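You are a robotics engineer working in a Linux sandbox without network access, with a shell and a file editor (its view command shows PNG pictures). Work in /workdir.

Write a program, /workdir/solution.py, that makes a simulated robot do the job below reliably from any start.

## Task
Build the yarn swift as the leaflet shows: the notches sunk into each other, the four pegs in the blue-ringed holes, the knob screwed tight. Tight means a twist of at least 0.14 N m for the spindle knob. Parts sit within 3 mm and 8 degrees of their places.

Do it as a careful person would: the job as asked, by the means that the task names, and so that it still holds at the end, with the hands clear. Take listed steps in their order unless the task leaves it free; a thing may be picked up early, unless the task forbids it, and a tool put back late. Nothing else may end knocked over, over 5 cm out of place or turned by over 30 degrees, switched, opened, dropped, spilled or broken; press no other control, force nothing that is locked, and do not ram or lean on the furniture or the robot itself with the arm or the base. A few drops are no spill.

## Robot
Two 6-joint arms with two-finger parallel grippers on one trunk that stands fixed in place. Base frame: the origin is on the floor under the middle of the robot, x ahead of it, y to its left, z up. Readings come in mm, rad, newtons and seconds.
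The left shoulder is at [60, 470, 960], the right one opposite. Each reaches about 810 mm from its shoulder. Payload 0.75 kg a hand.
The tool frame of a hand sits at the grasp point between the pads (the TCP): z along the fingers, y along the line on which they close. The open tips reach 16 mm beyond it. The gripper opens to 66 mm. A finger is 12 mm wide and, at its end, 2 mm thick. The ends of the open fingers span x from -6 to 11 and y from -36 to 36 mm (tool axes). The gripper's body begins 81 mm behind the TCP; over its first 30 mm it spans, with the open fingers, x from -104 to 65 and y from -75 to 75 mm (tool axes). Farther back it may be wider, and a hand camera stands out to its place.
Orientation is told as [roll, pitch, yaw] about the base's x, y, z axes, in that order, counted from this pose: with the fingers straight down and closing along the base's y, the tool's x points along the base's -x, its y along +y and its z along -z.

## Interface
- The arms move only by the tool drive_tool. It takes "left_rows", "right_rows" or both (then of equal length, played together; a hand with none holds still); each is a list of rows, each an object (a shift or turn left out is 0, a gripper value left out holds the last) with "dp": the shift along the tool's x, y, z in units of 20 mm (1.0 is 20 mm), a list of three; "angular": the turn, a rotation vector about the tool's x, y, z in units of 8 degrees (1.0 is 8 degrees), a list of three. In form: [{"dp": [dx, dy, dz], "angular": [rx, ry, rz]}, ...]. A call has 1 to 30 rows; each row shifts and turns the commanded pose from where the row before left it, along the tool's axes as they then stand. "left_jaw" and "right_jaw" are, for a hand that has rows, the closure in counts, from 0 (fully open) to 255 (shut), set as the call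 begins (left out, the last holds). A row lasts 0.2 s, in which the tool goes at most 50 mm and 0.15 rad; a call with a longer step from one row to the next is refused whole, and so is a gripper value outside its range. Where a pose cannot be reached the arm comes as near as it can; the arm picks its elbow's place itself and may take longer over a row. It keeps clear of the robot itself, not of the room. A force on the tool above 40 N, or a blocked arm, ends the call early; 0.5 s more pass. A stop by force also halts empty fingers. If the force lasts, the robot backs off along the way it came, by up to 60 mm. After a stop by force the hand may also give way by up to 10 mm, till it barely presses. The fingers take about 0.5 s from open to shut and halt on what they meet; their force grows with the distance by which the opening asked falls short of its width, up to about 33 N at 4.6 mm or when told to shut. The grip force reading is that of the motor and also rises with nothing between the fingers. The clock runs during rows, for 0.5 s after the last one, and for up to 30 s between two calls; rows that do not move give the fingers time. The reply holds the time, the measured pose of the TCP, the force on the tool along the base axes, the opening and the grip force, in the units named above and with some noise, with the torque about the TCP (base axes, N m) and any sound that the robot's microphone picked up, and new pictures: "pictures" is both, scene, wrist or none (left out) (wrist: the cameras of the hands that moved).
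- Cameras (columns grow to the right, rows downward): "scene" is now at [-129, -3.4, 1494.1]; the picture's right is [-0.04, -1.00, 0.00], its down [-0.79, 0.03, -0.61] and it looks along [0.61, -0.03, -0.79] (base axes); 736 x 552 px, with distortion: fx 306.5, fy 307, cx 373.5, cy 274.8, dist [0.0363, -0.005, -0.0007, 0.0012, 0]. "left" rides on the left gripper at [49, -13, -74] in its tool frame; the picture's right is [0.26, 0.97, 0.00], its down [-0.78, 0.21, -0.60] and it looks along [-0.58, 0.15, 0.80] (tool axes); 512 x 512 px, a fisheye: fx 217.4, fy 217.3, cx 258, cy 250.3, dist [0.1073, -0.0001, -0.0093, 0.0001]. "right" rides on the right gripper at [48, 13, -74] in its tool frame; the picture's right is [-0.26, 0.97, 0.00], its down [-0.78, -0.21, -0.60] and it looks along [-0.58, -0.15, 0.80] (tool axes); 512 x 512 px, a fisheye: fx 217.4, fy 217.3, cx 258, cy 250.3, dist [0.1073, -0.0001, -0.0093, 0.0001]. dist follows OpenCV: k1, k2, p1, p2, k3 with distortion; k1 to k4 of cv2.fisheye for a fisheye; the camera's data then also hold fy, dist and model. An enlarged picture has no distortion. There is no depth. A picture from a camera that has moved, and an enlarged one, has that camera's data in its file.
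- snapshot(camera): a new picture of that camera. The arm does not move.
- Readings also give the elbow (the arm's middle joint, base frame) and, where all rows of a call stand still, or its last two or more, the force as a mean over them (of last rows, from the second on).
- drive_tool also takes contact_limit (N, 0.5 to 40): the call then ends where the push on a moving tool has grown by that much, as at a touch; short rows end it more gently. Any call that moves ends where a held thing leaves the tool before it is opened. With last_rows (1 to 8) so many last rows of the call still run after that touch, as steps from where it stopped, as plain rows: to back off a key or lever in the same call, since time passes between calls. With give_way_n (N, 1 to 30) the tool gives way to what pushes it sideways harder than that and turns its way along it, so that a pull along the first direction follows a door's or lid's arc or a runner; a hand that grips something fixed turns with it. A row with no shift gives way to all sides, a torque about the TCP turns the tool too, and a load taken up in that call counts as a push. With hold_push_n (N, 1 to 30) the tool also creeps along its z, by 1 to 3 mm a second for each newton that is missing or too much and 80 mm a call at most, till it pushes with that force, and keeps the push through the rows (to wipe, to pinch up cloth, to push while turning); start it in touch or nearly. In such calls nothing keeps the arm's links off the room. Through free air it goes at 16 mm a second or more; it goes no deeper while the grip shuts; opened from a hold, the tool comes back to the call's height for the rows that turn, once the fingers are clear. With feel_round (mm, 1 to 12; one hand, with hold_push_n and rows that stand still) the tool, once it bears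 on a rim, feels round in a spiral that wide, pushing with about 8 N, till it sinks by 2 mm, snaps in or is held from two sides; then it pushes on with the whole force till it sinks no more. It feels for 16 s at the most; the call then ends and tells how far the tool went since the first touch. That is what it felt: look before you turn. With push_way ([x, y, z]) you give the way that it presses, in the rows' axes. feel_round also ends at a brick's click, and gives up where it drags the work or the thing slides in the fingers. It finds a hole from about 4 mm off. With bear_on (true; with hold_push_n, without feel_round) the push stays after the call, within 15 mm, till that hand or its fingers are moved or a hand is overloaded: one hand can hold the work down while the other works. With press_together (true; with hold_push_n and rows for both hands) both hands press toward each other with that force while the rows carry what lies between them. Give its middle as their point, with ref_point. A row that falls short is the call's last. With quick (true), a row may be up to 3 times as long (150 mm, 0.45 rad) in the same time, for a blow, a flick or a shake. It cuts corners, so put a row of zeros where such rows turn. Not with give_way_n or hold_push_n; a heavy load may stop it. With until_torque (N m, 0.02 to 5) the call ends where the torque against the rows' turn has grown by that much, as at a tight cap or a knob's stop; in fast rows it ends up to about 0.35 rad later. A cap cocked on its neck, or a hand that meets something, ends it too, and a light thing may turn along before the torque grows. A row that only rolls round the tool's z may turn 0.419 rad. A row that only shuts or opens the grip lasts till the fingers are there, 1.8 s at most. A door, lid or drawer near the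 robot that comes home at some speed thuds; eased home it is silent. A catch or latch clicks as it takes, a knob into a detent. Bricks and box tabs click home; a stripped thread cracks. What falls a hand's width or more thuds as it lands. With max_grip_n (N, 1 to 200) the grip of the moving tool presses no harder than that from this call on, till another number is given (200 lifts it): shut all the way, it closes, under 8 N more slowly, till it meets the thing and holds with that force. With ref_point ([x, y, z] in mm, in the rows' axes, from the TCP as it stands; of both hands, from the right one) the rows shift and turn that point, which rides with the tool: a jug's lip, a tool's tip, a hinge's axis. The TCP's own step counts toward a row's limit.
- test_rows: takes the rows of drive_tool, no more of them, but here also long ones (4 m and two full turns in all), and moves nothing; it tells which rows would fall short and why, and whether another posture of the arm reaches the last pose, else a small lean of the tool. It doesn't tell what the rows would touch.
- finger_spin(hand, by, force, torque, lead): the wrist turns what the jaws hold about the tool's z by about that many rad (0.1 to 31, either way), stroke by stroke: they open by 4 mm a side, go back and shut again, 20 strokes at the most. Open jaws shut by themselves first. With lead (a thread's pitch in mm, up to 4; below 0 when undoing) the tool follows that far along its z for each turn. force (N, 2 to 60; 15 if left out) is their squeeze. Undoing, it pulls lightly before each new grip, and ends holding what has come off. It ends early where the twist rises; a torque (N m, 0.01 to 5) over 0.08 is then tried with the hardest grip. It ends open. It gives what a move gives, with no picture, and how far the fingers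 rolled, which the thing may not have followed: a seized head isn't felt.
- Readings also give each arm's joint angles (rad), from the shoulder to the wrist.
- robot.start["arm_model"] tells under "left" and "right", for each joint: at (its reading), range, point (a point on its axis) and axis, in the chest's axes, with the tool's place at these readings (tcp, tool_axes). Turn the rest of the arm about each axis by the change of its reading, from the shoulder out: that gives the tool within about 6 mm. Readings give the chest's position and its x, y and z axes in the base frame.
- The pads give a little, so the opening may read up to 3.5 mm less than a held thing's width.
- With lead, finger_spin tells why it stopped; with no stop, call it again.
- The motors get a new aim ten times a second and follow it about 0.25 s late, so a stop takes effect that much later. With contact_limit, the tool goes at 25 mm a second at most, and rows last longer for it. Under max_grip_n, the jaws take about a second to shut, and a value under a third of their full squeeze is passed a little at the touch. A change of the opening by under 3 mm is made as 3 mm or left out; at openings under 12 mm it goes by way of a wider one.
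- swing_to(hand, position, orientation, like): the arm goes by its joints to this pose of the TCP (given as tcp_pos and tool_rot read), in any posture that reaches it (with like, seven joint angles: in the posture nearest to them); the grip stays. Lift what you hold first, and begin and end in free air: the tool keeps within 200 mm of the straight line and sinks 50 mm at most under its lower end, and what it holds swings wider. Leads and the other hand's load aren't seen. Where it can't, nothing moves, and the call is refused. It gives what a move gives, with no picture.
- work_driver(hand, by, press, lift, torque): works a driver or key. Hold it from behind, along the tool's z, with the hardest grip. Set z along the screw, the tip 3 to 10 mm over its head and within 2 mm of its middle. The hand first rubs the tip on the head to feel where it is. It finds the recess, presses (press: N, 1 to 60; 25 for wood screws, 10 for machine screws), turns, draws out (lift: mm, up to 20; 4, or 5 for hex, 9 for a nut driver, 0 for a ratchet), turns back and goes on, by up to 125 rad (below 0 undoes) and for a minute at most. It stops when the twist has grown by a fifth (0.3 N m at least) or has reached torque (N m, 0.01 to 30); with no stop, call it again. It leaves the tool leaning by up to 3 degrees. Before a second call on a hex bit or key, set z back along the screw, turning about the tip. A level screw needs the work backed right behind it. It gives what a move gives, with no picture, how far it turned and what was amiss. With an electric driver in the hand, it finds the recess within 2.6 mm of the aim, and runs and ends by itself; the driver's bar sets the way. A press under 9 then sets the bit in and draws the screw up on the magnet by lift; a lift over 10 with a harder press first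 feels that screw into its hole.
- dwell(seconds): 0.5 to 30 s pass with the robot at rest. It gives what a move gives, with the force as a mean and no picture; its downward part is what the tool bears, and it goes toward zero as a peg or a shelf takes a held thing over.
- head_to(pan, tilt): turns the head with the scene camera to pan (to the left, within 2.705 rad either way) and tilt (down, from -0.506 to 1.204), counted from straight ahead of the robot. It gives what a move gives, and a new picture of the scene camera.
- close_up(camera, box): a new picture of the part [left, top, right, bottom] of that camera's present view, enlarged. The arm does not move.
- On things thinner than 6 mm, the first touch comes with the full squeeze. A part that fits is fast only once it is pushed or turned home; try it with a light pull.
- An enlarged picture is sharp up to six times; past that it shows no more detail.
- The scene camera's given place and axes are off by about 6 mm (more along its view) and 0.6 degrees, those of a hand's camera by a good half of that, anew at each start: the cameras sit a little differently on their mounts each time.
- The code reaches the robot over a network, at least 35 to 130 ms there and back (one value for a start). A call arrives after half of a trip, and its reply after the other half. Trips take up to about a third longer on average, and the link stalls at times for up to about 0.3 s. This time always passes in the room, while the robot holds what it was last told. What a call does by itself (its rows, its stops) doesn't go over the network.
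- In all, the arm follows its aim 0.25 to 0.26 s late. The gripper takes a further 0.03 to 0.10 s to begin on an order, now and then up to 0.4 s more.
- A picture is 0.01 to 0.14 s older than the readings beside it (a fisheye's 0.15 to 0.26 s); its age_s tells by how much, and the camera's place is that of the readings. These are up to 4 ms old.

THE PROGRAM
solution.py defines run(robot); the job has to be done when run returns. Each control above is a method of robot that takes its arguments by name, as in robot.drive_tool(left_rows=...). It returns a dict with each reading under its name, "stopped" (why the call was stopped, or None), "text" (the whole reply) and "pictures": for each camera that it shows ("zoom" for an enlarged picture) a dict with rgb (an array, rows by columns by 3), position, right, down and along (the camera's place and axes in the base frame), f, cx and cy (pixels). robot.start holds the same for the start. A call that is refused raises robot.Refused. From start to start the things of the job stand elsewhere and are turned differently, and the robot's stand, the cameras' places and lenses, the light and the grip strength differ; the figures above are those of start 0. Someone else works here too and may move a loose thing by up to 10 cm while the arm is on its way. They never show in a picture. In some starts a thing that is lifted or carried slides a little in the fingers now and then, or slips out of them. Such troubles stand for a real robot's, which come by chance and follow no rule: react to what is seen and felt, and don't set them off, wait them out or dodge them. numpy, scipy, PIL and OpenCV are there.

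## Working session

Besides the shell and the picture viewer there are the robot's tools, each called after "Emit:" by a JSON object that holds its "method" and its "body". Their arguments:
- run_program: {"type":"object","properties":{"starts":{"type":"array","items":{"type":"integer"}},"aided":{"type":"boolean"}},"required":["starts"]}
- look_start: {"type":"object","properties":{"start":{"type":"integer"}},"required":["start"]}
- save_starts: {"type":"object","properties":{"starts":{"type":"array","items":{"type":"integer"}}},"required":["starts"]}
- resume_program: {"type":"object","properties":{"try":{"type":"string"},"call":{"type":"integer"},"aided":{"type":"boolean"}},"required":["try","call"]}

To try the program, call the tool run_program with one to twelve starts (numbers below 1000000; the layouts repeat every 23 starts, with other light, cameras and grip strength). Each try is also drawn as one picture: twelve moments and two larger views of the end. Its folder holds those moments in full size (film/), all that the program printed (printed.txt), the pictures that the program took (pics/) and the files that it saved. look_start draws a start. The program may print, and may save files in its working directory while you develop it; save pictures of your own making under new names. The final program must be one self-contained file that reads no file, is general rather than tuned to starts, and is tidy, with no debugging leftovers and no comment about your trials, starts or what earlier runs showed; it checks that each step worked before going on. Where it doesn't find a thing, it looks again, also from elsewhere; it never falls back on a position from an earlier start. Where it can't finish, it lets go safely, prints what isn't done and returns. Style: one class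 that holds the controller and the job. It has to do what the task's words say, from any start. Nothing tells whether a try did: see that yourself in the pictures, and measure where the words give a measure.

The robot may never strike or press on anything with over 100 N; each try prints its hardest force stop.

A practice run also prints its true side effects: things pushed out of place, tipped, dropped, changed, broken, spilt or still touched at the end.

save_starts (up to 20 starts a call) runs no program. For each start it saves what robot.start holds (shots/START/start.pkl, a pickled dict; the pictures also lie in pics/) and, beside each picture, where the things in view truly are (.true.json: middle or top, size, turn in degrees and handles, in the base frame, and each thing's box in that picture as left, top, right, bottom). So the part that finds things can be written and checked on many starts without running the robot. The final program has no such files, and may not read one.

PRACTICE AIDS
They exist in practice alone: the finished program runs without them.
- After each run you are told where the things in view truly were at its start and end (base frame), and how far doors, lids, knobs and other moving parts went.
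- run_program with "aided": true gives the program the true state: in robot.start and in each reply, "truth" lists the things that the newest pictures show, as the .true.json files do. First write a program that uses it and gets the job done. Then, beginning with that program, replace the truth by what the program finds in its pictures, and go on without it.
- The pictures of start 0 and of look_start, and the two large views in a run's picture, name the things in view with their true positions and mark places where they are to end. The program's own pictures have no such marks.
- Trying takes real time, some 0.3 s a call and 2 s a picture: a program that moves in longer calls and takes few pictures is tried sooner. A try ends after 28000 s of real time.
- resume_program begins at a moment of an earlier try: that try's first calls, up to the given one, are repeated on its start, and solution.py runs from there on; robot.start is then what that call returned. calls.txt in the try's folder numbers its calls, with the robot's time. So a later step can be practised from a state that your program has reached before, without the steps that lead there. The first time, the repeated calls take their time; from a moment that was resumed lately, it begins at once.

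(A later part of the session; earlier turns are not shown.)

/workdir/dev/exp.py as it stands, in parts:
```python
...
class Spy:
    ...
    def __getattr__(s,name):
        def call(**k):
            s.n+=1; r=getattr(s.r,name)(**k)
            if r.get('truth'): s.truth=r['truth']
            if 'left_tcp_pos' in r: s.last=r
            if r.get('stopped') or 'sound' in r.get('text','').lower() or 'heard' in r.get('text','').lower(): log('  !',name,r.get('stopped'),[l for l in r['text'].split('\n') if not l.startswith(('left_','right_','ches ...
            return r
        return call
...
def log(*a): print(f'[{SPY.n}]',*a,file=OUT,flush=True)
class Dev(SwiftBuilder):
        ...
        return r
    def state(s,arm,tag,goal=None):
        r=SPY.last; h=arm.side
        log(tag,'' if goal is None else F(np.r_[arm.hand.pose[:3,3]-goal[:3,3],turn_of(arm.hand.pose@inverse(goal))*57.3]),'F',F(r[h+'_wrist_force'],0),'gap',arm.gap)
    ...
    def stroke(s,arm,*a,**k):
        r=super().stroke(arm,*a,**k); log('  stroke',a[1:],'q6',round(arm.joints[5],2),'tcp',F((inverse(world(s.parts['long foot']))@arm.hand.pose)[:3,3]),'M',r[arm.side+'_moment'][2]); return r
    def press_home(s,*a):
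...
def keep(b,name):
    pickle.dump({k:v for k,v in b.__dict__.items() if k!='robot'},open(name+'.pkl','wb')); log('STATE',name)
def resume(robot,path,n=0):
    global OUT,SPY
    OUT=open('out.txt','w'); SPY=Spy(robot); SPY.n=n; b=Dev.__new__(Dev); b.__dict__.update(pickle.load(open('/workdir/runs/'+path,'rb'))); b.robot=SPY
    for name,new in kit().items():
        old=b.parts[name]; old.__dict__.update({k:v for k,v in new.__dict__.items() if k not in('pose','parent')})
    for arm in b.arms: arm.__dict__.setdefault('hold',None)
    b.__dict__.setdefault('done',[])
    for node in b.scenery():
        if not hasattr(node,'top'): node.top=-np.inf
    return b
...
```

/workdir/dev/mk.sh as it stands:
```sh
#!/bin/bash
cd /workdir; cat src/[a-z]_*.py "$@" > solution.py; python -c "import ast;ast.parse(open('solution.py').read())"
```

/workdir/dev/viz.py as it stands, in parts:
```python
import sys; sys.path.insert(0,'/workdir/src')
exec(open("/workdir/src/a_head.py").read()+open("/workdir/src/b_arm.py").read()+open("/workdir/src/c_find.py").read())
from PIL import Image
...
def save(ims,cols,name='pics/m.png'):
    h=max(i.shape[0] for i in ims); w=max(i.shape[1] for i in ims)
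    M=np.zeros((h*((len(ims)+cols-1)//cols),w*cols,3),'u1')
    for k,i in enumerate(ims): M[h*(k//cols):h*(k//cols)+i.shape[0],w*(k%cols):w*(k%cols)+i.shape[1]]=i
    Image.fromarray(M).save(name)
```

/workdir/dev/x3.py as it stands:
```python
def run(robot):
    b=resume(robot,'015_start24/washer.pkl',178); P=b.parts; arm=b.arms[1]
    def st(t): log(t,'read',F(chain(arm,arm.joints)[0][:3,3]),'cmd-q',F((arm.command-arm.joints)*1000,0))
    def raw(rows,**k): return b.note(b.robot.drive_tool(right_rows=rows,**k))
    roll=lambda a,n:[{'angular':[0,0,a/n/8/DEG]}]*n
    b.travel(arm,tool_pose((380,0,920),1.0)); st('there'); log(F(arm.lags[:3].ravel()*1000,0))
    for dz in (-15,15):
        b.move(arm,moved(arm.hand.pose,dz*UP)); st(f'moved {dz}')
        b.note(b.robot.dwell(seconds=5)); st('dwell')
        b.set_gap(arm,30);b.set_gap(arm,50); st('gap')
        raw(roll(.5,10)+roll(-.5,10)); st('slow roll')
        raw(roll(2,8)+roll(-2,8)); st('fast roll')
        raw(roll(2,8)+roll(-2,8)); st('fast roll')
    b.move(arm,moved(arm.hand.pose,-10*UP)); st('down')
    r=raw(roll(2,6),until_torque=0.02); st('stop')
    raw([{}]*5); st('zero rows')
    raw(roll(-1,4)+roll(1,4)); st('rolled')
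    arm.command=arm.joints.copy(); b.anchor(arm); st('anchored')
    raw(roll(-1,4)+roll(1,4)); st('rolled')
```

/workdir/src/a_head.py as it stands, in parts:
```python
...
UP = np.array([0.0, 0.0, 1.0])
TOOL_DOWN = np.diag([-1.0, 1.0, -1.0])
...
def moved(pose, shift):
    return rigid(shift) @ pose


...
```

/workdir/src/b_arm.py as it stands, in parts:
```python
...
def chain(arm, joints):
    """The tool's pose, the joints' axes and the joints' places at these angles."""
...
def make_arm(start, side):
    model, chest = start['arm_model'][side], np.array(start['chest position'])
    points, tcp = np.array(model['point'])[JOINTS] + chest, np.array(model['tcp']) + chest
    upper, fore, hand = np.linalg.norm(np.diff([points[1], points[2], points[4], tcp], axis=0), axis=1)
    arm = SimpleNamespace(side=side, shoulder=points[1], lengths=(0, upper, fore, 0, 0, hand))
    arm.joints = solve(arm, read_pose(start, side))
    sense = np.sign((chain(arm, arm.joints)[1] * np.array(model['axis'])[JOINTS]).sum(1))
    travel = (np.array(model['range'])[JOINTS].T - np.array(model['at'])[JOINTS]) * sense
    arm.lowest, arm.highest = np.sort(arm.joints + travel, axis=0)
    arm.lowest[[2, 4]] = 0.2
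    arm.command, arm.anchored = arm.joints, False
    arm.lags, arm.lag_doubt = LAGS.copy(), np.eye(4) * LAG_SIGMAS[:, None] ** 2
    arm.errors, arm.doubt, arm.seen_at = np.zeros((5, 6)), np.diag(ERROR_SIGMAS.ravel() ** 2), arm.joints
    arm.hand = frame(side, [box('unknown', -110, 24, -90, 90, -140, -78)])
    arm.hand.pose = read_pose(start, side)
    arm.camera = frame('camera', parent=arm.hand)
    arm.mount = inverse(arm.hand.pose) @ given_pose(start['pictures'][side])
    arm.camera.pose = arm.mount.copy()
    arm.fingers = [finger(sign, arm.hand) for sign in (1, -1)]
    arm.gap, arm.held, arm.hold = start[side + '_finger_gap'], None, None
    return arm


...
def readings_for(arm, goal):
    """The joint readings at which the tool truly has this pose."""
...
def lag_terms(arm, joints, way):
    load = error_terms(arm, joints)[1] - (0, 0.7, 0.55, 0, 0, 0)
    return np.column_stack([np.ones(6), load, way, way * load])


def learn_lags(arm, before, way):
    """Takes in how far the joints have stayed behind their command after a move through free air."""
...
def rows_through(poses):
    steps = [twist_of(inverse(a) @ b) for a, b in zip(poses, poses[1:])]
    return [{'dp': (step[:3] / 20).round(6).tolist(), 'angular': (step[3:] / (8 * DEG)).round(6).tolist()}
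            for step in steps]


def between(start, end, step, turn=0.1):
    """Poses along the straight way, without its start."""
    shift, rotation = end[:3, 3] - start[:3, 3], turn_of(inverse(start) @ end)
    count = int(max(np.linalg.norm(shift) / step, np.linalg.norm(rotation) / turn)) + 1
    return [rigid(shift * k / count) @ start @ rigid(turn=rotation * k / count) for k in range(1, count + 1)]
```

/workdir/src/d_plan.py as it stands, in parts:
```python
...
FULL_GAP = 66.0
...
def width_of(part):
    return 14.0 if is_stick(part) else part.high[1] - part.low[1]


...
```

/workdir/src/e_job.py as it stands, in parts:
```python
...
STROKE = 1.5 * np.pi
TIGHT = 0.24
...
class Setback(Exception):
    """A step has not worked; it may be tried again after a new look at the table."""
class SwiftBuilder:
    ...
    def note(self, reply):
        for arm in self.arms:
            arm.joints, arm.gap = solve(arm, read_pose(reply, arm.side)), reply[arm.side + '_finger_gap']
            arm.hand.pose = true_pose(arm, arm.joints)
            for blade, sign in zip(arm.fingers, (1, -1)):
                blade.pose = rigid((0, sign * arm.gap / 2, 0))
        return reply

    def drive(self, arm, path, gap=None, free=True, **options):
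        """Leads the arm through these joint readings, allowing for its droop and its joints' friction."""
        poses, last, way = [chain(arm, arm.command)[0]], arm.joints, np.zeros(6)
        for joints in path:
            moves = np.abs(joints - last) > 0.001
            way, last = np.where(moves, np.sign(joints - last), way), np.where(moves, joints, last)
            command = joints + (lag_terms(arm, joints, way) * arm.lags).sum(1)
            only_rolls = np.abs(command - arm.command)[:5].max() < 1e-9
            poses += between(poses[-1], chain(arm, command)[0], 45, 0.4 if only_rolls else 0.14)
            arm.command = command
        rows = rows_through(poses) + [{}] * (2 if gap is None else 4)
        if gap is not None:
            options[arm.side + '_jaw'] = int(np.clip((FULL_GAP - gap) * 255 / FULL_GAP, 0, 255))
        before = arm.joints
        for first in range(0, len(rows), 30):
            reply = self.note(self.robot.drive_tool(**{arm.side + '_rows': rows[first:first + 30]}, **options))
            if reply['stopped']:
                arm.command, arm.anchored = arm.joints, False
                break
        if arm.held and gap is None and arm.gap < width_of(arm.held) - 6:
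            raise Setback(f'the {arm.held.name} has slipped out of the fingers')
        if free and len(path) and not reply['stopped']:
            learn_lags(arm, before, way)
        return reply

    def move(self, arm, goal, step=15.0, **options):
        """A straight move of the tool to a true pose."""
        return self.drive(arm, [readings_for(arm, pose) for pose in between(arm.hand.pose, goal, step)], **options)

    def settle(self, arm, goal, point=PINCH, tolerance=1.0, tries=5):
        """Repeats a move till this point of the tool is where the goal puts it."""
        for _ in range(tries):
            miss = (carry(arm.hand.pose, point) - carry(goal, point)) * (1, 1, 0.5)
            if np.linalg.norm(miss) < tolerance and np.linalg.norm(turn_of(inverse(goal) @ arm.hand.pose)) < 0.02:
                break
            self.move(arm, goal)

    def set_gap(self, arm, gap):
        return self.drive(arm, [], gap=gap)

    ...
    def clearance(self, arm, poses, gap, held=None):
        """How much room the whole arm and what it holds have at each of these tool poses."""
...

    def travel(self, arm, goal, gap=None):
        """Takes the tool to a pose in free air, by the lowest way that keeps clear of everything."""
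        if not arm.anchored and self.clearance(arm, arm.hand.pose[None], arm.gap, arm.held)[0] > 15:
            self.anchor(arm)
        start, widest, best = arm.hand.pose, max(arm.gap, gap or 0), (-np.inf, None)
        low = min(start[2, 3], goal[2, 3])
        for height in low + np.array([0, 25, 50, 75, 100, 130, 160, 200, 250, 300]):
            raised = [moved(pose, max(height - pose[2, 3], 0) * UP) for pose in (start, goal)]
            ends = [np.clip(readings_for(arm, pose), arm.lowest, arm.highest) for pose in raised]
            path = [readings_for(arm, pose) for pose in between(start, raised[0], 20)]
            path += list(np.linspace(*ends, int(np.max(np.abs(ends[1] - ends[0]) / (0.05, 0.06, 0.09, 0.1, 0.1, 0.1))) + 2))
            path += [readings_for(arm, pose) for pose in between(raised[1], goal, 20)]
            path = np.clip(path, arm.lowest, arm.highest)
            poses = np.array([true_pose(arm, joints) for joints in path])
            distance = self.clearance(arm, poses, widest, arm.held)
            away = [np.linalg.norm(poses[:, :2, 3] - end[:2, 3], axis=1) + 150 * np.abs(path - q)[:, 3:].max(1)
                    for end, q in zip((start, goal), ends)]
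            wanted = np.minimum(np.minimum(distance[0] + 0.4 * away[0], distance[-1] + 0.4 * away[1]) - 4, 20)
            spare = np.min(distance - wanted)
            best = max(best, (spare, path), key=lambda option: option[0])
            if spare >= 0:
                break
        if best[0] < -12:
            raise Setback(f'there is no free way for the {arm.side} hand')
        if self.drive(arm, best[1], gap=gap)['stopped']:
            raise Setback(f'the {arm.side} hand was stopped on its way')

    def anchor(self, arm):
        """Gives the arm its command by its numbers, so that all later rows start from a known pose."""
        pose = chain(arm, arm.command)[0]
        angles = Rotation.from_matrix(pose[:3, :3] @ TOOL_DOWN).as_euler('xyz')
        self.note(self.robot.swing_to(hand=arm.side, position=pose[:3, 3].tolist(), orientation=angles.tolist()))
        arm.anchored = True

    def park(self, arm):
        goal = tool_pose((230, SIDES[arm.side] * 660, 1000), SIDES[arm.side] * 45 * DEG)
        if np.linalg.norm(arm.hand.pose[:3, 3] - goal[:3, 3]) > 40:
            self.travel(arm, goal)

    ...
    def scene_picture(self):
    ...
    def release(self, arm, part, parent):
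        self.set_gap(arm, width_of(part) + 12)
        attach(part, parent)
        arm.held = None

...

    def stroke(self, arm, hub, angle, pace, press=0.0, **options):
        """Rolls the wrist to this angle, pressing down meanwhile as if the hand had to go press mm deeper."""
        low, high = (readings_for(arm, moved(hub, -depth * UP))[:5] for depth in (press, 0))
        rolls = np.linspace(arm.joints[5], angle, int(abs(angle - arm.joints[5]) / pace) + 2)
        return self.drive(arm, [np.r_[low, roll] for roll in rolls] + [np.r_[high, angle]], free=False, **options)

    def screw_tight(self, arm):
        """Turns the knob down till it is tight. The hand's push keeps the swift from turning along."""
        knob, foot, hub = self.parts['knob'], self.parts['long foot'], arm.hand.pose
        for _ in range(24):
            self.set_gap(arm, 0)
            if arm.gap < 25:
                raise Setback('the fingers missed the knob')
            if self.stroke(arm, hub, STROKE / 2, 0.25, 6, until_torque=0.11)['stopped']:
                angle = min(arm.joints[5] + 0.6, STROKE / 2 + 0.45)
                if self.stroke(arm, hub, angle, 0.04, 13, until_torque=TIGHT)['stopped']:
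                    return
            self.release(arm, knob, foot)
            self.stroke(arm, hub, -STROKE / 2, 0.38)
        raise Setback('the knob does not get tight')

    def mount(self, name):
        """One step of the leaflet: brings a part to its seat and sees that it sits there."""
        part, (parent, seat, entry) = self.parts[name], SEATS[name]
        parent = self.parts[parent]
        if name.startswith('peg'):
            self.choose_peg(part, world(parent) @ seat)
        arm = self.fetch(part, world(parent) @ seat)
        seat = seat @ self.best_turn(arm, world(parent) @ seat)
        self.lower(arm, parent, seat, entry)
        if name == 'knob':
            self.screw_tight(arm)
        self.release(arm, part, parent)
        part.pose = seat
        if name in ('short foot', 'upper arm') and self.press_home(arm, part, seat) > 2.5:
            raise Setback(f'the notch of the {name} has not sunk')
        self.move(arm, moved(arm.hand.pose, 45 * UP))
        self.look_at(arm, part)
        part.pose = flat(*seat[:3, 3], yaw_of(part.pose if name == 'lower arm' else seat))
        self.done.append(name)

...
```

```bash
cd /workdir; cat runs/021_start24/out.txt | grep -v '  gap' | cut -c1-150
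```

```text
[179] travel [-0.2 0.7 0.3 0.1 0.2 -0.1] F [-4 -5 -2] gap 42.7
[179] there read [373.1 -7.8 918.7] cmd-q [3 -14 -6 -4 -1 -3]
[179] [0 0 2 0 -14 -34 11 14 -3 0 8 0]
[180]   move [0.4 0.4 0.9 0.1 -0.1 0.0] F [3 4 1] gap 42.7
[180] moved -15 read [373.5 -7.5 904.6] cmd-q [0 -28 6 2 -3 0]
[181] dwell read [373.5 -7.5 904.6] cmd-q [0 -28 6 2 -3 0]
[183] gap read [373.4 -7.6 902.1] cmd-q [0 -30 2 2 1 0]
[184] slow roll read [371.7 -8.8 901.1] cmd-q [0 -29 -4 -2 -3 -2]
[185] fast roll read [372.3 -7.8 903.1] cmd-q [0 -29 4 -2 -5 -5]
[186] fast roll read [372.0 -8.8 902.1] cmd-q [0 -30 3 -0 -9 -9]
[187]   move [0.1 0.3 2.4 0.0 -0.0 0.1] F [-3 -4 -2] gap 50.6
[187] moved 15 read [372.1 -8.5 919.5] cmd-q [0 -29 0 1 -6 1]
[188] dwell read [372.1 -8.5 919.5] cmd-q [0 -29 0 1 -6 1]
[190] gap read [372.1 -8.4 920.9] cmd-q [-0 -30 6 1 -11 1]
[191] slow roll read [372.2 -7.7 923.3] cmd-q [1 -29 13 -3 -14 -1]
[192] fast roll read [372.6 -7.1 920.5] cmd-q [0 -29 3 -1 -2 -6]
[193] fast roll read [372.1 -8.0 922.6] cmd-q [0 -29 11 -1 -14 -6]
[194]   move [-0.3 0.4 1.5 0.2 0.1 0.1] F [5 8 1] gap 50.6
[194] down read [371.8 -7.6 914.1] cmd-q [0 -44 12 -2 -9 1]
[195] stop read [371.7 -7.6 913.0] cmd-q [0 -41 3 -1 -1 -1996]
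[196] zero rows read [371.6 -7.5 913.0] cmd-q [1 -42 6 -4 -3 -1996]
[197] rolled read [371.4 -8.3 913.0] cmd-q [1 -39 -1 -2 -1 -1993]
[198] anchored read [371.4 -8.9 908.6] cmd-q [1 -7 -3 -0 2 -4]
[199] rolled read [370.5 -11.2 902.4] cmd-q [1 -11 -15 3 3 6]
```

```bash
cd /workdir; python - <<'EOF'
p='src/e_job.py'; s=open(p).read()
a=s.index('    def drive(self'); b=s.index('    def move(self')
s=s[:a]+'''    def lead(self, arm, commands, gap=None, **options):
        """Sends the arm through these joint commands. Tells whether it was stopped."""
        poses = [chain(arm, arm.command)[0]]
        for command in commands:
            only_rolls = np.abs(command - arm.command)[:5].max() < 1e-9
            poses += between(poses[-1], chain(arm, command)[0], 45, 0.4 if only_rolls else 0.14)
            arm.command = command
        rows = rows_through(poses) + [{}] * (2 if gap is None else 4)
        if gap is not None:
            options[arm.side + '_jaw'] = int(np.clip((FULL_GAP - gap) * 255 / FULL_GAP, 0, 255))
        for first in range(0, len(rows), 30):
            stopped = self.note(self.robot.drive_tool(**{arm.side + '_rows': rows[first:first + 30]}, **options))['stopped']
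            if stopped:
                self.anchor(arm)
                break
        if arm.held and gap is None and arm.gap < width_of(arm.held) - 6:
            raise Setback(f'the {arm.held.name} has slipped out of the fingers')
        return bool(stopped)

    def anchor(self, arm):
        """Tells the arm by numbers to stay where it is, so that all later rows start from a known command."""
        arm.command = command_for(arm, arm.joints, 0)
        pose = chain(arm, arm.command)[0]
        angles = Rotation.from_matrix(pose[:3, :3] @ TOOL_DOWN).as_euler('xyz')
        self.note(self.robot.swing_to(hand=arm.side, position=pose[:3, 3].tolist(), orientation=angles.tolist()))
        arm.lag_doubt[:, 0, 0] += 0.005 ** 2

    def drive(self, arm, path, gap=None, free=True):
        """Leads the arm through these joint readings, allowing for its droop and its joints' friction."""
        before, last, way, commands = arm.joints, arm.joints, np.zeros(6), []
        for joints in path:
            moves = np.abs(joints - last) > 0.001
            way, last = np.where(moves, np.sign(joints - last), way), np.where(moves, joints, last)
            commands.append(command_for(arm, joints, way))
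        if self.lead(arm, commands, gap):
            raise Setback(f'the {arm.side} hand was stopped on its way')
        if free:
            learn_lags(arm, before, way)

'''+s[b:]
s=s.replace('''    def move(self, arm, goal, step=15.0, **options):
        """A straight move of the tool to a true pose."""
        return self.drive(arm, [readings_for(arm, pose) for pose in between(arm.hand.pose, goal, step)], **options)''','''    def move(self, arm, goal, step=15.0, free=True):
        """A straight move of the tool to a true pose; free tells that it is not meant to touch anything."""
        self.drive(arm, [readings_for(arm, pose) for pose in between(arm.hand.pose, goal, step)], free=free)''')
s=s.replace("        return self.drive(arm, [], gap=gap)","        self.lead(arm, [], gap)")
s=s.replace('''        if not arm.anchored and self.clearance(arm, arm.hand.pose[None], arm.gap, arm.held)[0] > 15:
            self.anchor(arm)
''','')
s=s.replace('''        if self.drive(arm, best[1], gap=gap)['stopped']:
            raise Setback(f'the {arm.side} hand was stopped on its way')
''','''        self.drive(arm, best[1], gap)
''')
a=s.index('    def anchor(self',s.index('def travel')); b=s.index('    def park(self')
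s=s[:a]+s[b:]
a=s.index('    def stroke(self'); b=s.index('    def mount(self')
s=s[:a]+'''    def stroke(self, arm, hub, angle, pace, press=0.0, **options):
        """Rolls the wrist to this angle, pressing down meanwhile as if the hand had to go press mm deeper."""
        low, high = (command_for(arm, readings_for(arm, moved(hub, -depth * UP)), 0)[:5] for depth in (press, 0))
        rolls = np.linspace(arm.command[5], angle, int(abs(angle - arm.command[5]) / pace) + 2)
        return self.lead(arm, [np.r_[low, roll] for roll in rolls] + [np.r_[high, angle]], **options)

    def screw_tight(self, arm):
        """Turns the knob down till it is tight. The hand's push keeps the swift from turning along."""
        knob, foot, hub, snug = self.parts['knob'], self.parts['long foot'], arm.hand.pose, 0.11
        for _ in range(30):
            if self.stroke(arm, hub, STROKE / 2, 0.25, 12, until_torque=snug):
                if self.stroke(arm, hub, min(arm.joints[5] + 0.6, STROKE / 2 + 0.45), 0.04, 22, until_torque=TIGHT):
                    return
                snug = min(snug + 0.02, 0.17)
            self.release(arm, knob, foot)
            self.stroke(arm, hub, -STROKE / 2, 0.38)
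            self.settle(arm, hub, np.zeros(3), 2.0, 3)
            self.set_gap(arm, 0)
            if arm.gap < 25:
                raise Setback('the fingers missed the knob')
        raise Setback('the knob does not get tight')

'''+s[b:]
s=s.replace('''        for arm in self.arms:
            self.park(arm)
        picture = self.scene_picture()
        self.find_table''','''        for arm in self.arms:
            self.anchor(arm)
            self.park(arm)
        picture = self.scene_picture()
        self.find_table''')
open(p,'w').write(s)
p='src/b_arm.py'; s=open(p).read()
s=s.replace("    arm.command, arm.anchored = arm.joints, False\n","    arm.command = arm.joints\n")
s=s.replace('''    return np.column_stack([np.ones(6), load, way, way * load])
''','''    return np.column_stack([np.ones(6), load, way * np.ones(6), way * load])


def command_for(arm, joints, way):
    """The command under which the joints come to rest at these readings, each moving the given way."""
    return joints + (lag_terms(arm, joints, way) * arm.lags).sum(1)
''')
open(p,'w').write(s)
p='dev/exp.py'; s=open(p).read()
a=s.index('    def drive(s'); b=s.index('    def state(s')
s=s[:a]+s[b:]
s=s.replace("'M',r[arm.side+'_moment'][2])","'M',SPY.last[arm.side+'_moment'][2],'F',SPY.last[arm.side+'_wrist_force'][2])")
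s=s.replace("log('  !',name,r.get('stopped'),[l for l in r['text'].split('\\n') if not l.startswith(('left_','right_','chest','head','t:'))])","log('  !',name,[l[:90] for l in r['text'].split('\\n') if not l.startswith(('left_','right_','chest','head','t:','left j','right j'))],'M',r.get('right_moment'),r.get('left_moment'))")
s=s.replace("    for arm in b.arms: arm.__dict__.setdefault('hold',None)\n","    for arm in b.arms: arm.__dict__.setdefault('hold',None)\n")
open(p,'w').write(s)
open('dev/x3.py','w').write('''def run(robot):
    b=resume(robot,'015_start24/washer.pkl',178); P=b.parts
    b.mount('knob'); keep(b,'pegs')
    b.mount('peg 1'); b.mount('peg 2')
''')
EOF
dev/mk.sh dev/exp.py dev/x3.py
```

```text
(no output)
```

Emit:
{"method": "resume_program", "body": {"try": "015_start24", "call": 178}}

```text
start 24: the program crashed; ended at 753 s after 212 calls; force stops 0; side effects: none; picture: runs/022_start24/film.png
truly, at the start (base frame, mm): long swift foot middle [437.0, -93.0, 785.0], turned -14.0 degrees; short swift foot middle [452.0, 125.0, 750.0], turned -19.0 degrees; tall spacer middle [605.0, -222.0, 755.0], turned -146.0 degrees; lower swift arm middle [490.0, 446.0, 749.0], turned 125.0 degrees; upper swift arm middle [506.0, 270.0, 749.0], turned 1.0 degrees; nylon washer middle [367.0, -406.0, 745.0], turned 141.0 degrees; skein peg middle [601.0, -315.0, 802.0], turned -96.0 degrees; skein peg middle [597.0, -358.0, 802.0], turned -96.0 degrees; skein peg middle [593.0, -401.0, 802.0], turned -96.0 degrees; skein peg middle [588.0, -444.0, 802.0], turned -96.0 degrees; yarn guide post middle [584.0, -486.0, 810.0], turned -96.0 degrees; spindle knob middle [451.0, -378.0, 751.0], turned 118.0 degrees; peg block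 middle [593.0, -401.0, 752.0], turned -96.0 degrees
truly, at the end (base frame, mm): long swift foot middle [352.0, -64.0, 785.0], turned -86.0 degrees; short swift foot middle [350.0, -24.0, 750.0], turned -176.0 degrees; tall spacer middle [350.0, -24.0, 775.0], turned -135.0 degrees; lower swift arm middle [350.0, -24.0, 799.0], turned -25.0 degrees; upper swift arm middle [349.0, -24.0, 799.0], turned 66.0 degrees; nylon washer middle [349.0, -24.0, 813.0], turned 63.0 degrees; skein peg middle [601.0, -315.0, 802.0], turned -96.0 degrees; skein peg middle [597.0, -358.0, 802.0], turned -96.0 degrees; skein peg middle [593.0, -401.0, 802.0], turned -96.0 degrees; skein peg middle [588.0, -444.0, 802.0], turned -96.0 degrees; yarn guide post middle [584.0, -486.0, 810.0], turned -96.0 degrees; spindle knob middle [350.0, -24.0, 830.0], turned -58.0 degrees; swift leaflet middle [783.0, -170.0, 873.0], turned -101.0 degrees
Traceback (most recent call last):
  File "solution.py", line 1508, in run
    b.mount('knob'); keep(b,'pegs')
    ~~~~~~~^^^^^^^^
  File "solution.py", line 1413, in mount
    self.screw_tight(arm)
    ~~~~~~~~~~~~~~~~^^^^^
  File "solution.py", line 1400, in screw_tight
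    raise Setback('the fingers missed the knob')
<run_path>.Setback: the fingers missed the knob
```

```bash
cd /workdir; cat runs/022_start24/out.txt | grep -v '  gap' | cut -c1-200 | tail -n +12
```

```text
[191] look right hand [0.0 -0.0 0.2 -0.0 0.0 -0.0] | knob 0.82 [-0.2 -0.0 0.4 -0.5 -0.2 0.0] 
[192]   move [-0.2 0.1 1.3 -0.0 -0.0 0.1] F [0 0 1] gap 30.4
[193]   ! drive_tool ['stopped in row 4 (right hand): the torque grew by the amount asked; the commanded pose is '] M [0.12, 0.09, -0.04] [0.04, -0.1, -0.03]
[194]   stroke (2.356194490192345, 0.25, 12) q6 -2.28 tcp [-1.4 1.8 104.5] M -0.04 F 0.7
[195]   stroke (np.float64(-1.6846442888017537), 0.04, 22) q6 -1.69 tcp [1.6 -1.4 106.7] M 0.0 F -5.5
[195] RELEASE knob [1.1 -2.1 8.2 -0.1 -0.0 -129.9]
[197]   stroke (-2.356194490192345, 0.38) q6 -2.36 tcp [1.1 -0.3 107.8] M 0.0 F -1.2
[198]   move [-0.5 -0.8 1.2 0.0 -0.2 0.0] F [-2 -3 0] gap 42.5
[200]   ! drive_tool ['stopped in row 3 (right hand): the torque grew by the amount asked; the commanded pose is '] M [0.26, 0.0, -0.01] [0.02, -0.04, 0.0]
[201]   stroke (2.356194490192345, 0.25, 12) q6 -2.35 tcp [-2.0 2.8 108.5] M 0.02 F -3.7
[202]   stroke (np.float64(-1.7525426210310804), 0.04, 22) q6 -1.75 tcp [0.8 1.5 107.7] M 0.01 F -4.2
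[204]   stroke (-2.356194490192345, 0.38) q6 -2.35 tcp [-1.1 1.4 110.4] M 0.0 F 0.3
[205]   move [0.5 0.5 1.2 0.1 -0.2 0.2] F [-0 -1 1] gap 42.5
[207]   ! drive_tool ['stopped in row 3 (right hand): the torque grew by the amount asked; the commanded pose is '] M [0.25, 0.06, -0.01] [0.03, -0.09, -0.01]
[208]   stroke (2.356194490192345, 0.25, 12) q6 -2.37 tcp [-3.1 3.9 107.4] M -0.02 F -1.4
[209]   stroke (np.float64(-1.7748711976815326), 0.04, 22) q6 -1.77 tcp [-0.2 1.2 108.5] M -0.01 F -4.0
[211]   stroke (-2.356194490192345, 0.38) q6 -2.35 tcp [-3.1 2.8 113.4] M -0.01 F 0.6
[212]   move [0.6 1.1 -0.2 0.1 -0.1 -0.1] F [1 2 2] gap 42.5
[214]   ! drive_tool ['stopped in row 3 (right hand): the torque grew by the amount asked; the commanded pose is '] M [0.11, -0.07, -0.03] [0.01, -0.07, 0.0]
[215]   stroke (2.356194490192345, 0.25, 12) q6 -2.33 tcp [-1.1 1.4 105.9] M 0.03 F -3.3
[216]   stroke (np.float64(-1.734819876200079), 0.04, 22) q6 -1.74 tcp [0.3 -0.7 107.4] M 0.0 F -5.8
[218]   stroke (-2.356194490192345, 0.38) q6 -2.36 tcp [-0.4 0.3 107.7] M 0.03 F -1.3
[219]   move [-0.6 -0.2 1.1 -0.0 -0.0 0.3] F [-3 -5 -0] gap 42.5
[221]   ! drive_tool ['stopped in row 3 (right hand): the torque grew by the amount asked; the commanded pose is '] M [0.06, -0.03, -0.03] [0.03, -0.07, 0.01]
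[222]   stroke (2.356194490192345, 0.25, 12) q6 -2.33 tcp [-2.5 2.9 107.4] M 0.05 F -3.4
[223]   stroke (np.float64(-1.7291146806578523), 0.04, 22) q6 -1.73 tcp [-1.0 2.7 106.7] M 0.03 F 0.2
[225]   stroke (-2.356194490192345, 0.38) q6 -2.35 tcp [-0.4 1.8 110.3] M 0.0 F 0.1
[226]   move [0.4 0.4 -0.8 0.1 0.0 -0.3] F [-1 1 1] gap 42.5
[228]   ! drive_tool ['stopped in row 4 (right hand): the torque grew by the amount asked; the commanded pose is '] M [0.09, -0.01, -0.02] [-0.01, -0.05, -0.01]
[229]   stroke (2.356194490192345, 0.25, 12) q6 -2.19 tcp [-1.2 1.1 105.6] M 0.0 F -5.1
[230]   stroke (np.float64(-1.5890230116505415), 0.04, 22) q6 -1.59 tcp [0.7 -0.9 106.7] M 0.02 F -5.6
[232]   stroke (-2.356194490192345, 0.38) q6 -2.36 tcp [-1.0 1.2 110.5] M -0.01 F 0.3
[233]   move [-0.9 -0.1 -2.3 -0.2 0.1 0.4] F [-3 -5 1] gap 42.5
[235]   ! drive_tool ['stopped in row 3 (right hand): the torque grew by the amount asked; the commanded pose is '] M [0.08, 0.09, -0.03] [0.04, -0.06, 0.0]
[236]   stroke (2.356194490192345, 0.25, 12) q6 -2.31 tcp [-1.8 1.7 104.0] M -0.02 F -4.2
[237]   stroke (np.float64(-1.7093323226796402), 0.04, 22) q6 -1.71 tcp [1.7 -1.4 104.7] M 0.02 F -4.5
[239]   stroke (-2.356194490192345, 0.38) q6 -2.35 tcp [1.0 -0.8 106.5] M 0.03 F -0.8
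[240]   move [-0.0 0.2 1.2 -0.1 -0.1 -0.2] F [-4 -6 -0] gap 42.3
[242]   ! drive_tool ['stopped in row 3 (right hand): the torque grew by the amount asked; the commanded pose is '] M [0.18, 0.02, -0.04] [0.04, -0.03, 0.01]
[243]   stroke (2.356194490192345, 0.25, 12) q6 -2.17 tcp [-1.3 2.1 107.4] M 0.0 F -3.1
[244]   stroke (np.float64(-1.5740827338720678), 0.04, 22) q6 -1.57 tcp [1.2 1.0 108.1] M -0.03 F -5.5
[246]   stroke (-2.356194490192345, 0.38) q6 -2.35 tcp [-0.9 1.6 109.4] M 0.0 F -0.6
[247]   move [0.9 0.0 -0.2 -0.0 -0.0 0.1] F [-4 -5 -0] gap 42.3
[249]   ! drive_tool ['stopped in row 3 (right hand): the torque grew by the amount asked; the commanded pose is '] M [0.23, -0.06, -0.08] [0.02, -0.07, 0.02]
[250]   stroke (2.356194490192345, 0.25, 12) q6 -2.21 tcp [-0.6 1.9 106.1] M -0.01 F -3.4
[251]   stroke (np.float64(-1.612288653010605), 0.04, 22) q6 -1.61 tcp [2.2 0.2 106.9] M 0.0 F -6.1
[253]   stroke (-2.356194490192345, 0.38) q6 -2.35 tcp [-0.1 1.9 111.5] M 0.01 F -0.2
[254]   move [-0.7 0.6 1.3 0.3 -0.3 -0.2] F [-2 -4 0] gap 42.5
[256]   ! drive_tool ['stopped in row 5 (right hand): the torque grew by the amount asked; the commanded pose is '] M [-0.34, 0.24, -0.01] [0.03, -0.1, 0.03]
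[257]   stroke (2.356194490192345, 0.25, 12) q6 -1.64 tcp [-1.5 2.2 107.9] M -0.01 F 1.3
[258]   stroke (np.float64(-1.042021641619625), 0.04, 22) q6 -1.04 tcp [0.0 -0.1 108.3] M -0.01 F -5.2
[260]   stroke (-2.356194490192345, 0.38) q6 -2.35 tcp [-1.4 2.5 112.3] M -0.01 F -0.3
[261]   move [-0.1 0.2 -1.2 0.1 0.0 0.0] F [0 1 1] gap 42.7
[263]   ! drive_tool ['stopped in row 3 (right hand): the torque grew by the amount asked; the commanded pose is '] M [0.21, -0.13, -0.06] [0.07, -0.08, 0.0]
[264]   stroke (2.356194490192345, 0.25, 12) q6 -2.32 tcp [-0.7 0.4 105.4] M -0.02 F 2.8
[265]   stroke (np.float64(-1.716577682100056), 0.04, 22) q6 -1.72 tcp [2.1 -0.6 106.0] M -0.01 F -5.8
[267]   stroke (-2.356194490192345, 0.38) q6 -2.36 tcp [2.2 0.3 106.3] M -0.01 F -0.9
[268]   move [0.7 0.1 0.9 0.1 0.1 0.0] F [-1 -2 1] gap 42.3
[270]   ! drive_tool ['stopped in row 4 (right hand): the torque grew by the amount asked; the commanded pose is '] M [-0.23, 0.14, -0.07] [0.01, -0.04, 0.02]
[271]   stroke (2.356194490192345, 0.25, 12) q6 -1.9 tcp [0.4 3.0 107.4] M -0.01 F 3.7
[272]   stroke (np.float64(-1.3037614781305056), 0.04, 22) q6 -1.3 tcp [2.3 1.0 108.2] M 0.02 F -5.6
[274]   stroke (-2.356194490192345, 0.38) q6 -2.35 tcp [0.8 1.3 108.1] M 0.0 F 0.0
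[275]   move [0.0 -1.4 -1.0 -0.2 0.0 0.1] F [-4 -6 0] gap 41.9
[277]   ! drive_tool ['stopped in row 4 (right hand): the torque grew by the amount asked; the commanded pose is '] M [0.08, 0.06, -0.02] [0.03, -0.03, 0.0]
[278]   stroke (2.356194490192345, 0.25, 12) q6 -2.27 tcp [-0.9 2.0 105.6] M 0.0 F -4.4
[279]   stroke (np.float64(-1.6721567965554383), 0.04, 22) q6 -1.68 tcp [1.0 0.2 106.9] M 0.01 F -4.6
[281]   stroke (-2.356194490192345, 0.38) q6 -2.35 tcp [0.3 1.5 109.8] M 0.0 F -0.6
[282]   move [0.5 -0.1 0.6 -0.0 -0.1 -0.3] F [0 1 2] gap 42.5
[284]   ! drive_tool ['stopped in row 4 (right hand): the torque grew by the amount asked; the commanded pose is '] M [-0.11, 0.09, -0.07] [0.0, -0.05, -0.01]
[285]   stroke (2.356194490192345, 0.25, 12) q6 -1.89 tcp [-0.6 2.4 106.4] M 0.0 F 1.9
[286]   stroke (np.float64(-1.2898760607280213), 0.04, 22) q6 -1.29 tcp [1.5 -0.4 106.3] M 0.02 F -4.0
[288]   stroke (-2.356194490192345, 0.38) q6 -2.35 tcp [-0.9 1.2 110.3] M 0.0 F -0.5
[289]   move [-0.9 0.6 1.3 0.3 0.1 0.3] F [-3 -5 1] gap 42.1
[291]   ! drive_tool ['stopped in row 7 (right hand): the torque grew by the amount asked; the commanded pose is '] M [-0.35, 0.32, 0.0] [0.03, -0.05, 0.02]
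[292]   stroke (2.356194490192345, 0.25, 12) q6 -1.33 tcp [-0.9 0.5 107.4] M 0.03 F -5.2
[293]   stroke (np.float64(-0.7269526466606001), 0.04, 22) q6 -0.73 tcp [-0.6 0.2 106.5] M 0.01 F -1.0
[295]   stroke (-2.356194490192345, 0.38) q6 -2.35 tcp [0.1 0.0 108.7] M 0.0 F -0.1
[296]   move [1.2 -1.0 -1.7 -0.3 0.1 0.0] F [-2 -2 0] gap 42.5
[298]   ! drive_tool ['stopped in row 3 (right hand): the torque grew by the amount asked; the commanded pose is '] M [0.16, 0.0, -0.01] [0.01, -0.06, 0.01]
[299]   stroke (2.356194490192345, 0.25, 12) q6 -2.23 tcp [0.0 1.7 104.8] M 0.02 F 1.2
[300]   stroke (np.float64(-1.6296314791029403), 0.04, 22) q6 -1.63 tcp [1.8 -1.3 106.6] M 0.0 F -5.1
[302]   stroke (-2.356194490192345, 0.38) q6 -2.36 tcp [0.1 0.2 111.2] M 0.02 F 0.7
[303]   move [-0.2 -0.4 1.2 -0.1 -0.0 -0.4] F [-2 -4 1] gap 42.5
[305]   stroke (2.356194490192345, 0.25, 12) q6 2.36 tcp [-3.5 -1.6 106.7] M 0.03 F -2.6
[307]   stroke (-2.356194490192345, 0.38) q6 -2.35 tcp [-0.7 -0.4 108.1] M -0.01 F 0.0
[308]   move [-2.3 -1.6 -4.7 -0.7 0.4 0.3] F [-3 -5 -0] gap 42.3
[309]   move [0.4 2.6 3.4 0.5 -0.3 0.1] F [-1 -0 -2] gap 42.3
[310]   move [1.0 -1.6 -1.3 -0.1 -0.1 0.0] F [-0 -0 -0] gap 42.3
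[312]   ! drive_tool ['stopped in row 3 (right hand): the torque grew by the amount asked; the commanded pose is '] M [0.27, -0.12, -0.03] [0.05, -0.06, -0.01]
[313]   stroke (2.356194490192345, 0.25, 12) q6 -2.35 tcp [1.0 0.9 105.5] M -0.03 F -5.4
[314]   stroke (np.float64(-1.7503265516946223), 0.04, 22) q6 -1.75 tcp [0.6 2.1 105.8] M 0.02 F -4.5
[316]   stroke (-2.356194490192345, 0.38) q6 -2.35 tcp [-0.7 3.4 108.7] M -0.04 F 0.8
[317]   move [1.0 0.4 0.7 0.3 -0.0 -0.0] F [4 5 0] gap 42.3
[319]   stroke (2.356194490192345, 0.25, 12) q6 2.35 tcp [-3.1 -0.5 106.1] M 0.07 F -0.6
[321]   stroke (-2.356194490192345, 0.38) q6 -2.36 tcp [-1.4 0.0 108.7] M -0.01 F -1.2
[322]   move [0.4 -0.1 0.1 0.1 -0.1 0.2] F [-1 -2 0] gap 42.3
[324]   ! drive_tool ['stopped in row 4 (right hand): the torque grew by the amount asked; the commanded pose is '] M [0.04, 0.03, -0.02] [0.02, -0.09, 0.0]
[325]   stroke (2.356194490192345, 0.25, 12) q6 -1.87 tcp [-2.2 3.2 106.5] M -0.03 F -2.9
[326]   stroke (np.float64(-1.2656007925570267), 0.04, 22) q6 -1.27 tcp [-0.8 1.4 106.1] M -0.01 F -2.0
[328]   stroke (-2.356194490192345, 0.38) q6 -2.35 tcp [-1.0 1.6 108.6] M 0.0 F -0.9
[329]   move [-0.5 -0.1 -0.9 0.1 -0.1 -0.2] F [2 1 2] gap 42.5
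[331]   ! drive_tool ['stopped in row 3 (right hand): the torque grew by the amount asked; the commanded pose is '] M [-0.09, 0.09, -0.05] [0.02, -0.07, 0.01]
[332]   stroke (2.356194490192345, 0.25, 12) q6 -2.23 tcp [-3.5 2.7 105.4] M 0.01 F -4.5
[333]   stroke (np.float64(-1.6313206950185664), 0.04, 22) q6 -1.64 tcp [-1.3 0.2 108.1] M 0.02 F -5.2
[335]   stroke (-2.356194490192345, 0.38) q6 -2.36 tcp [-2.4 2.4 110.4] M 0.01 F -0.1
[336]   move [0.6 1.7 0.9 0.3 -0.3 -0.0] F [-1 -1 0] gap 41.8
[338]   ! drive_tool ['stopped in row 3 (right hand): the torque grew by the amount asked; the commanded pose is '] M [0.29, -0.08, -0.07] [0.02, -0.05, 0.02]
[339]   stroke (2.356194490192345, 0.25, 12) q6 -2.39 tcp [-1.9 2.1 107.2] M -0.01 F -2.7
[340]   stroke (np.float64(-1.790724037072565), 0.04, 22) q6 -1.8 tcp [-0.1 1.1 107.9] M 0.01 F -3.9
[342]   stroke (-2.356194490192345, 0.38) q6 -2.35 tcp [-1.8 2.0 112.0] M 0.0 F 0.2
[343]   move [-0.1 0.4 -0.6 0.3 -0.0 0.4] F [0 -0 1] gap 42.5
[345]   ! drive_tool ['stopped in row 4 (right hand): the torque grew by the amount asked; the commanded pose is '] M [-0.01, 0.0, -0.04] [0.03, -0.06, 0.01]
[346]   stroke (2.356194490192345, 0.25, 12) q6 -2.17 tcp [-1.7 1.4 106.1] M 0.01 F -4.5
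[347]   stroke (np.float64(-1.5695908723857661), 0.04, 22) q6 -1.57 tcp [-0.6 0.3 106.3] M -0.02 F -3.5
[349]   stroke (-2.356194490192345, 0.38) q6 -2.35 tcp [-1.9 0.8 110.1] M -0.01 F -0.6
[350]   move [1.3 1.3 3.5 0.2 -0.2 -0.2] F [1 1 1] gap 42.5
[351]   move [0.4 0.4 0.1 -0.0 -0.1 -0.2] F [4 6 -1] gap 42.5
[353]   stroke (2.356194490192345, 0.25, 12) q6 2.35 tcp [-0.8 -2.2 106.2] M -0.01 F 0.4
[355]   stroke (-2.356194490192345, 0.38) q6 -2.35 tcp [-1.0 -0.8 107.1] M 0.0 F 0.5
[356]   move [-1.1 -1.2 -3.6 -0.4 0.2 0.4] F [-1 -3 0] gap 42.5
[357]   move [0.7 1.6 3.6 0.6 -0.3 -0.2] F [5 8 -0] gap 42.5
[358]   move [-0.7 -2.0 -2.5 -0.5 0.1 0.2] F [0 1 2] gap 42.5
[360]   ! drive_tool ['stopped in row 3 (right hand): the torque grew by the amount asked; the commanded pose is '] M [0.12, -0.01, -0.06] [0.01, -0.05, -0.02]
[361]   stroke (2.356194490192345, 0.25, 12) q6 -2.36 tcp [-0.5 0.5 103.5] M 0.03 F 2.8
[362]   stroke (np.float64(-1.7647951813879406), 0.04, 22) q6 -1.76 tcp [1.1 -1.5 103.7] M 0.04 F -5.9
[364]   stroke (-2.356194490192345, 0.38) q6 -2.35 tcp [-0.2 -0.5 108.7] M 0.01 F 0.0
[365]   move [-0.8 0.5 -2.8 -0.0 0.3 0.1] F [-3 -6 -0] gap 42.5
[367]   ! drive_tool ['stopped in row 8 (right hand): the torque grew by the amount asked; the commanded pose is '] M [-0.05, 0.21, -0.02] [0.02, -0.03, -0.03]
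[368]   stroke (2.356194490192345, 0.25, 12) q6 -0.97 tcp [-0.6 1.4 104.0] M -0.03 F -1.1
[369]   stroke (np.float64(-0.3749876986820697), 0.04, 22) q6 -0.38 tcp [1.4 -2.3 105.7] M -0.01 F -5.4
[371]   stroke (-2.356194490192345, 0.38) q6 -2.35 tcp [0.0 -0.7 106.9] M -0.05 F -0.6
[372]   move [0.5 -0.1 -0.5 -0.1 -0.0 -0.1] F [1 0 1] gap 42.1
[374]   ! drive_tool ['stopped in row 3 (right hand): the torque grew by the amount asked; the commanded pose is '] M [-0.15, 0.11, -0.01] [0.03, -0.02, -0.04]
[375]   stroke (2.356194490192345, 0.25, 12) q6 -2.27 tcp [-0.4 1.1 105.8] M -0.02 F 2.6
[376]   stroke (np.float64(-1.6660422591488975), 0.04, 22) q6 -1.67 tcp [1.9 -0.8 107.6] M 0.01 F -4.6
[378]   stroke (-2.356194490192345, 0.38) q6 -2.35 tcp [0.3 0.5 112.1] M -0.01 F 1.1
[379]   move [-0.5 -1.0 1.3 -0.1 0.0 0.0] F [-4 -4 1] gap 42.5
[381]   stroke (2.356194490192345, 0.25, 12) q6 2.35 tcp [-0.5 -0.5 106.6] M 0.07 F -2.5
[383]   stroke (-2.356194490192345, 0.38) q6 -2.35 tcp [-0.7 1.6 109.0] M 0.05 F 1.3
[384]   move [-0.1 -0.1 -0.5 -0.1 0.1 -0.1] F [-1 -2 0] gap 41.8
[386]   stroke (2.356194490192345, 0.25, 12) q6 2.35 tcp [-2.5 0.6 104.9] M 0.07 F -1.6
[388]   stroke (-2.356194490192345, 0.38) q6 -2.35 tcp [-0.3 0.7 107.5] M -0.03 F -0.3
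[389]   move [0.4 0.5 -0.4 0.2 -0.2 -0.1] F [0 1 2] gap 42.5
```

```bash
cd /workdir; ls runs/022_start24/film; python - <<'EOF'
from PIL import Image
import glob,os
fs=sorted(glob.glob('runs/022_start24/film/*'))
ims=[Image.open(f).convert('RGB') for f in fs]; print([i.size for i in ims][:2])
ims=ims[-8:]
M=Image.new('RGB',(4*320,2*260))
for k,i in enumerate(ims): M.paste(i.crop((270,130,510,325)).resize((320,260),Image.LANCZOS),(320*(k%4),260*(k//4)))
os.remove('pics/m.png'); M.save('pics/m.png')
EOF
tail -12 runs/022_start24/calls.txt | tr '\n' ';'
```

```text
00_342s.png
01_361s.png
02_401s.png
03_423s.png
04_448s.png
05_499s.png
06_526s.png
07_584s.png
08_616s.png
09_649s.png
10_721s.png
11_753s.png
[(640, 400), (640, 400)]
379 721.7 s drive_tool;380 723.2 s drive_tool;381 728.8 s drive_tool;382 730.4 s drive_tool;383 734.3 s drive_tool;384 735.5 s drive_tool;385 737.0 s drive_tool;386 745.0 s drive_tool;387 746.6 s drive_tool;388 750.5 s drive_tool;389 751.7 s drive_tool;390 753.3 s drive_tool;
```

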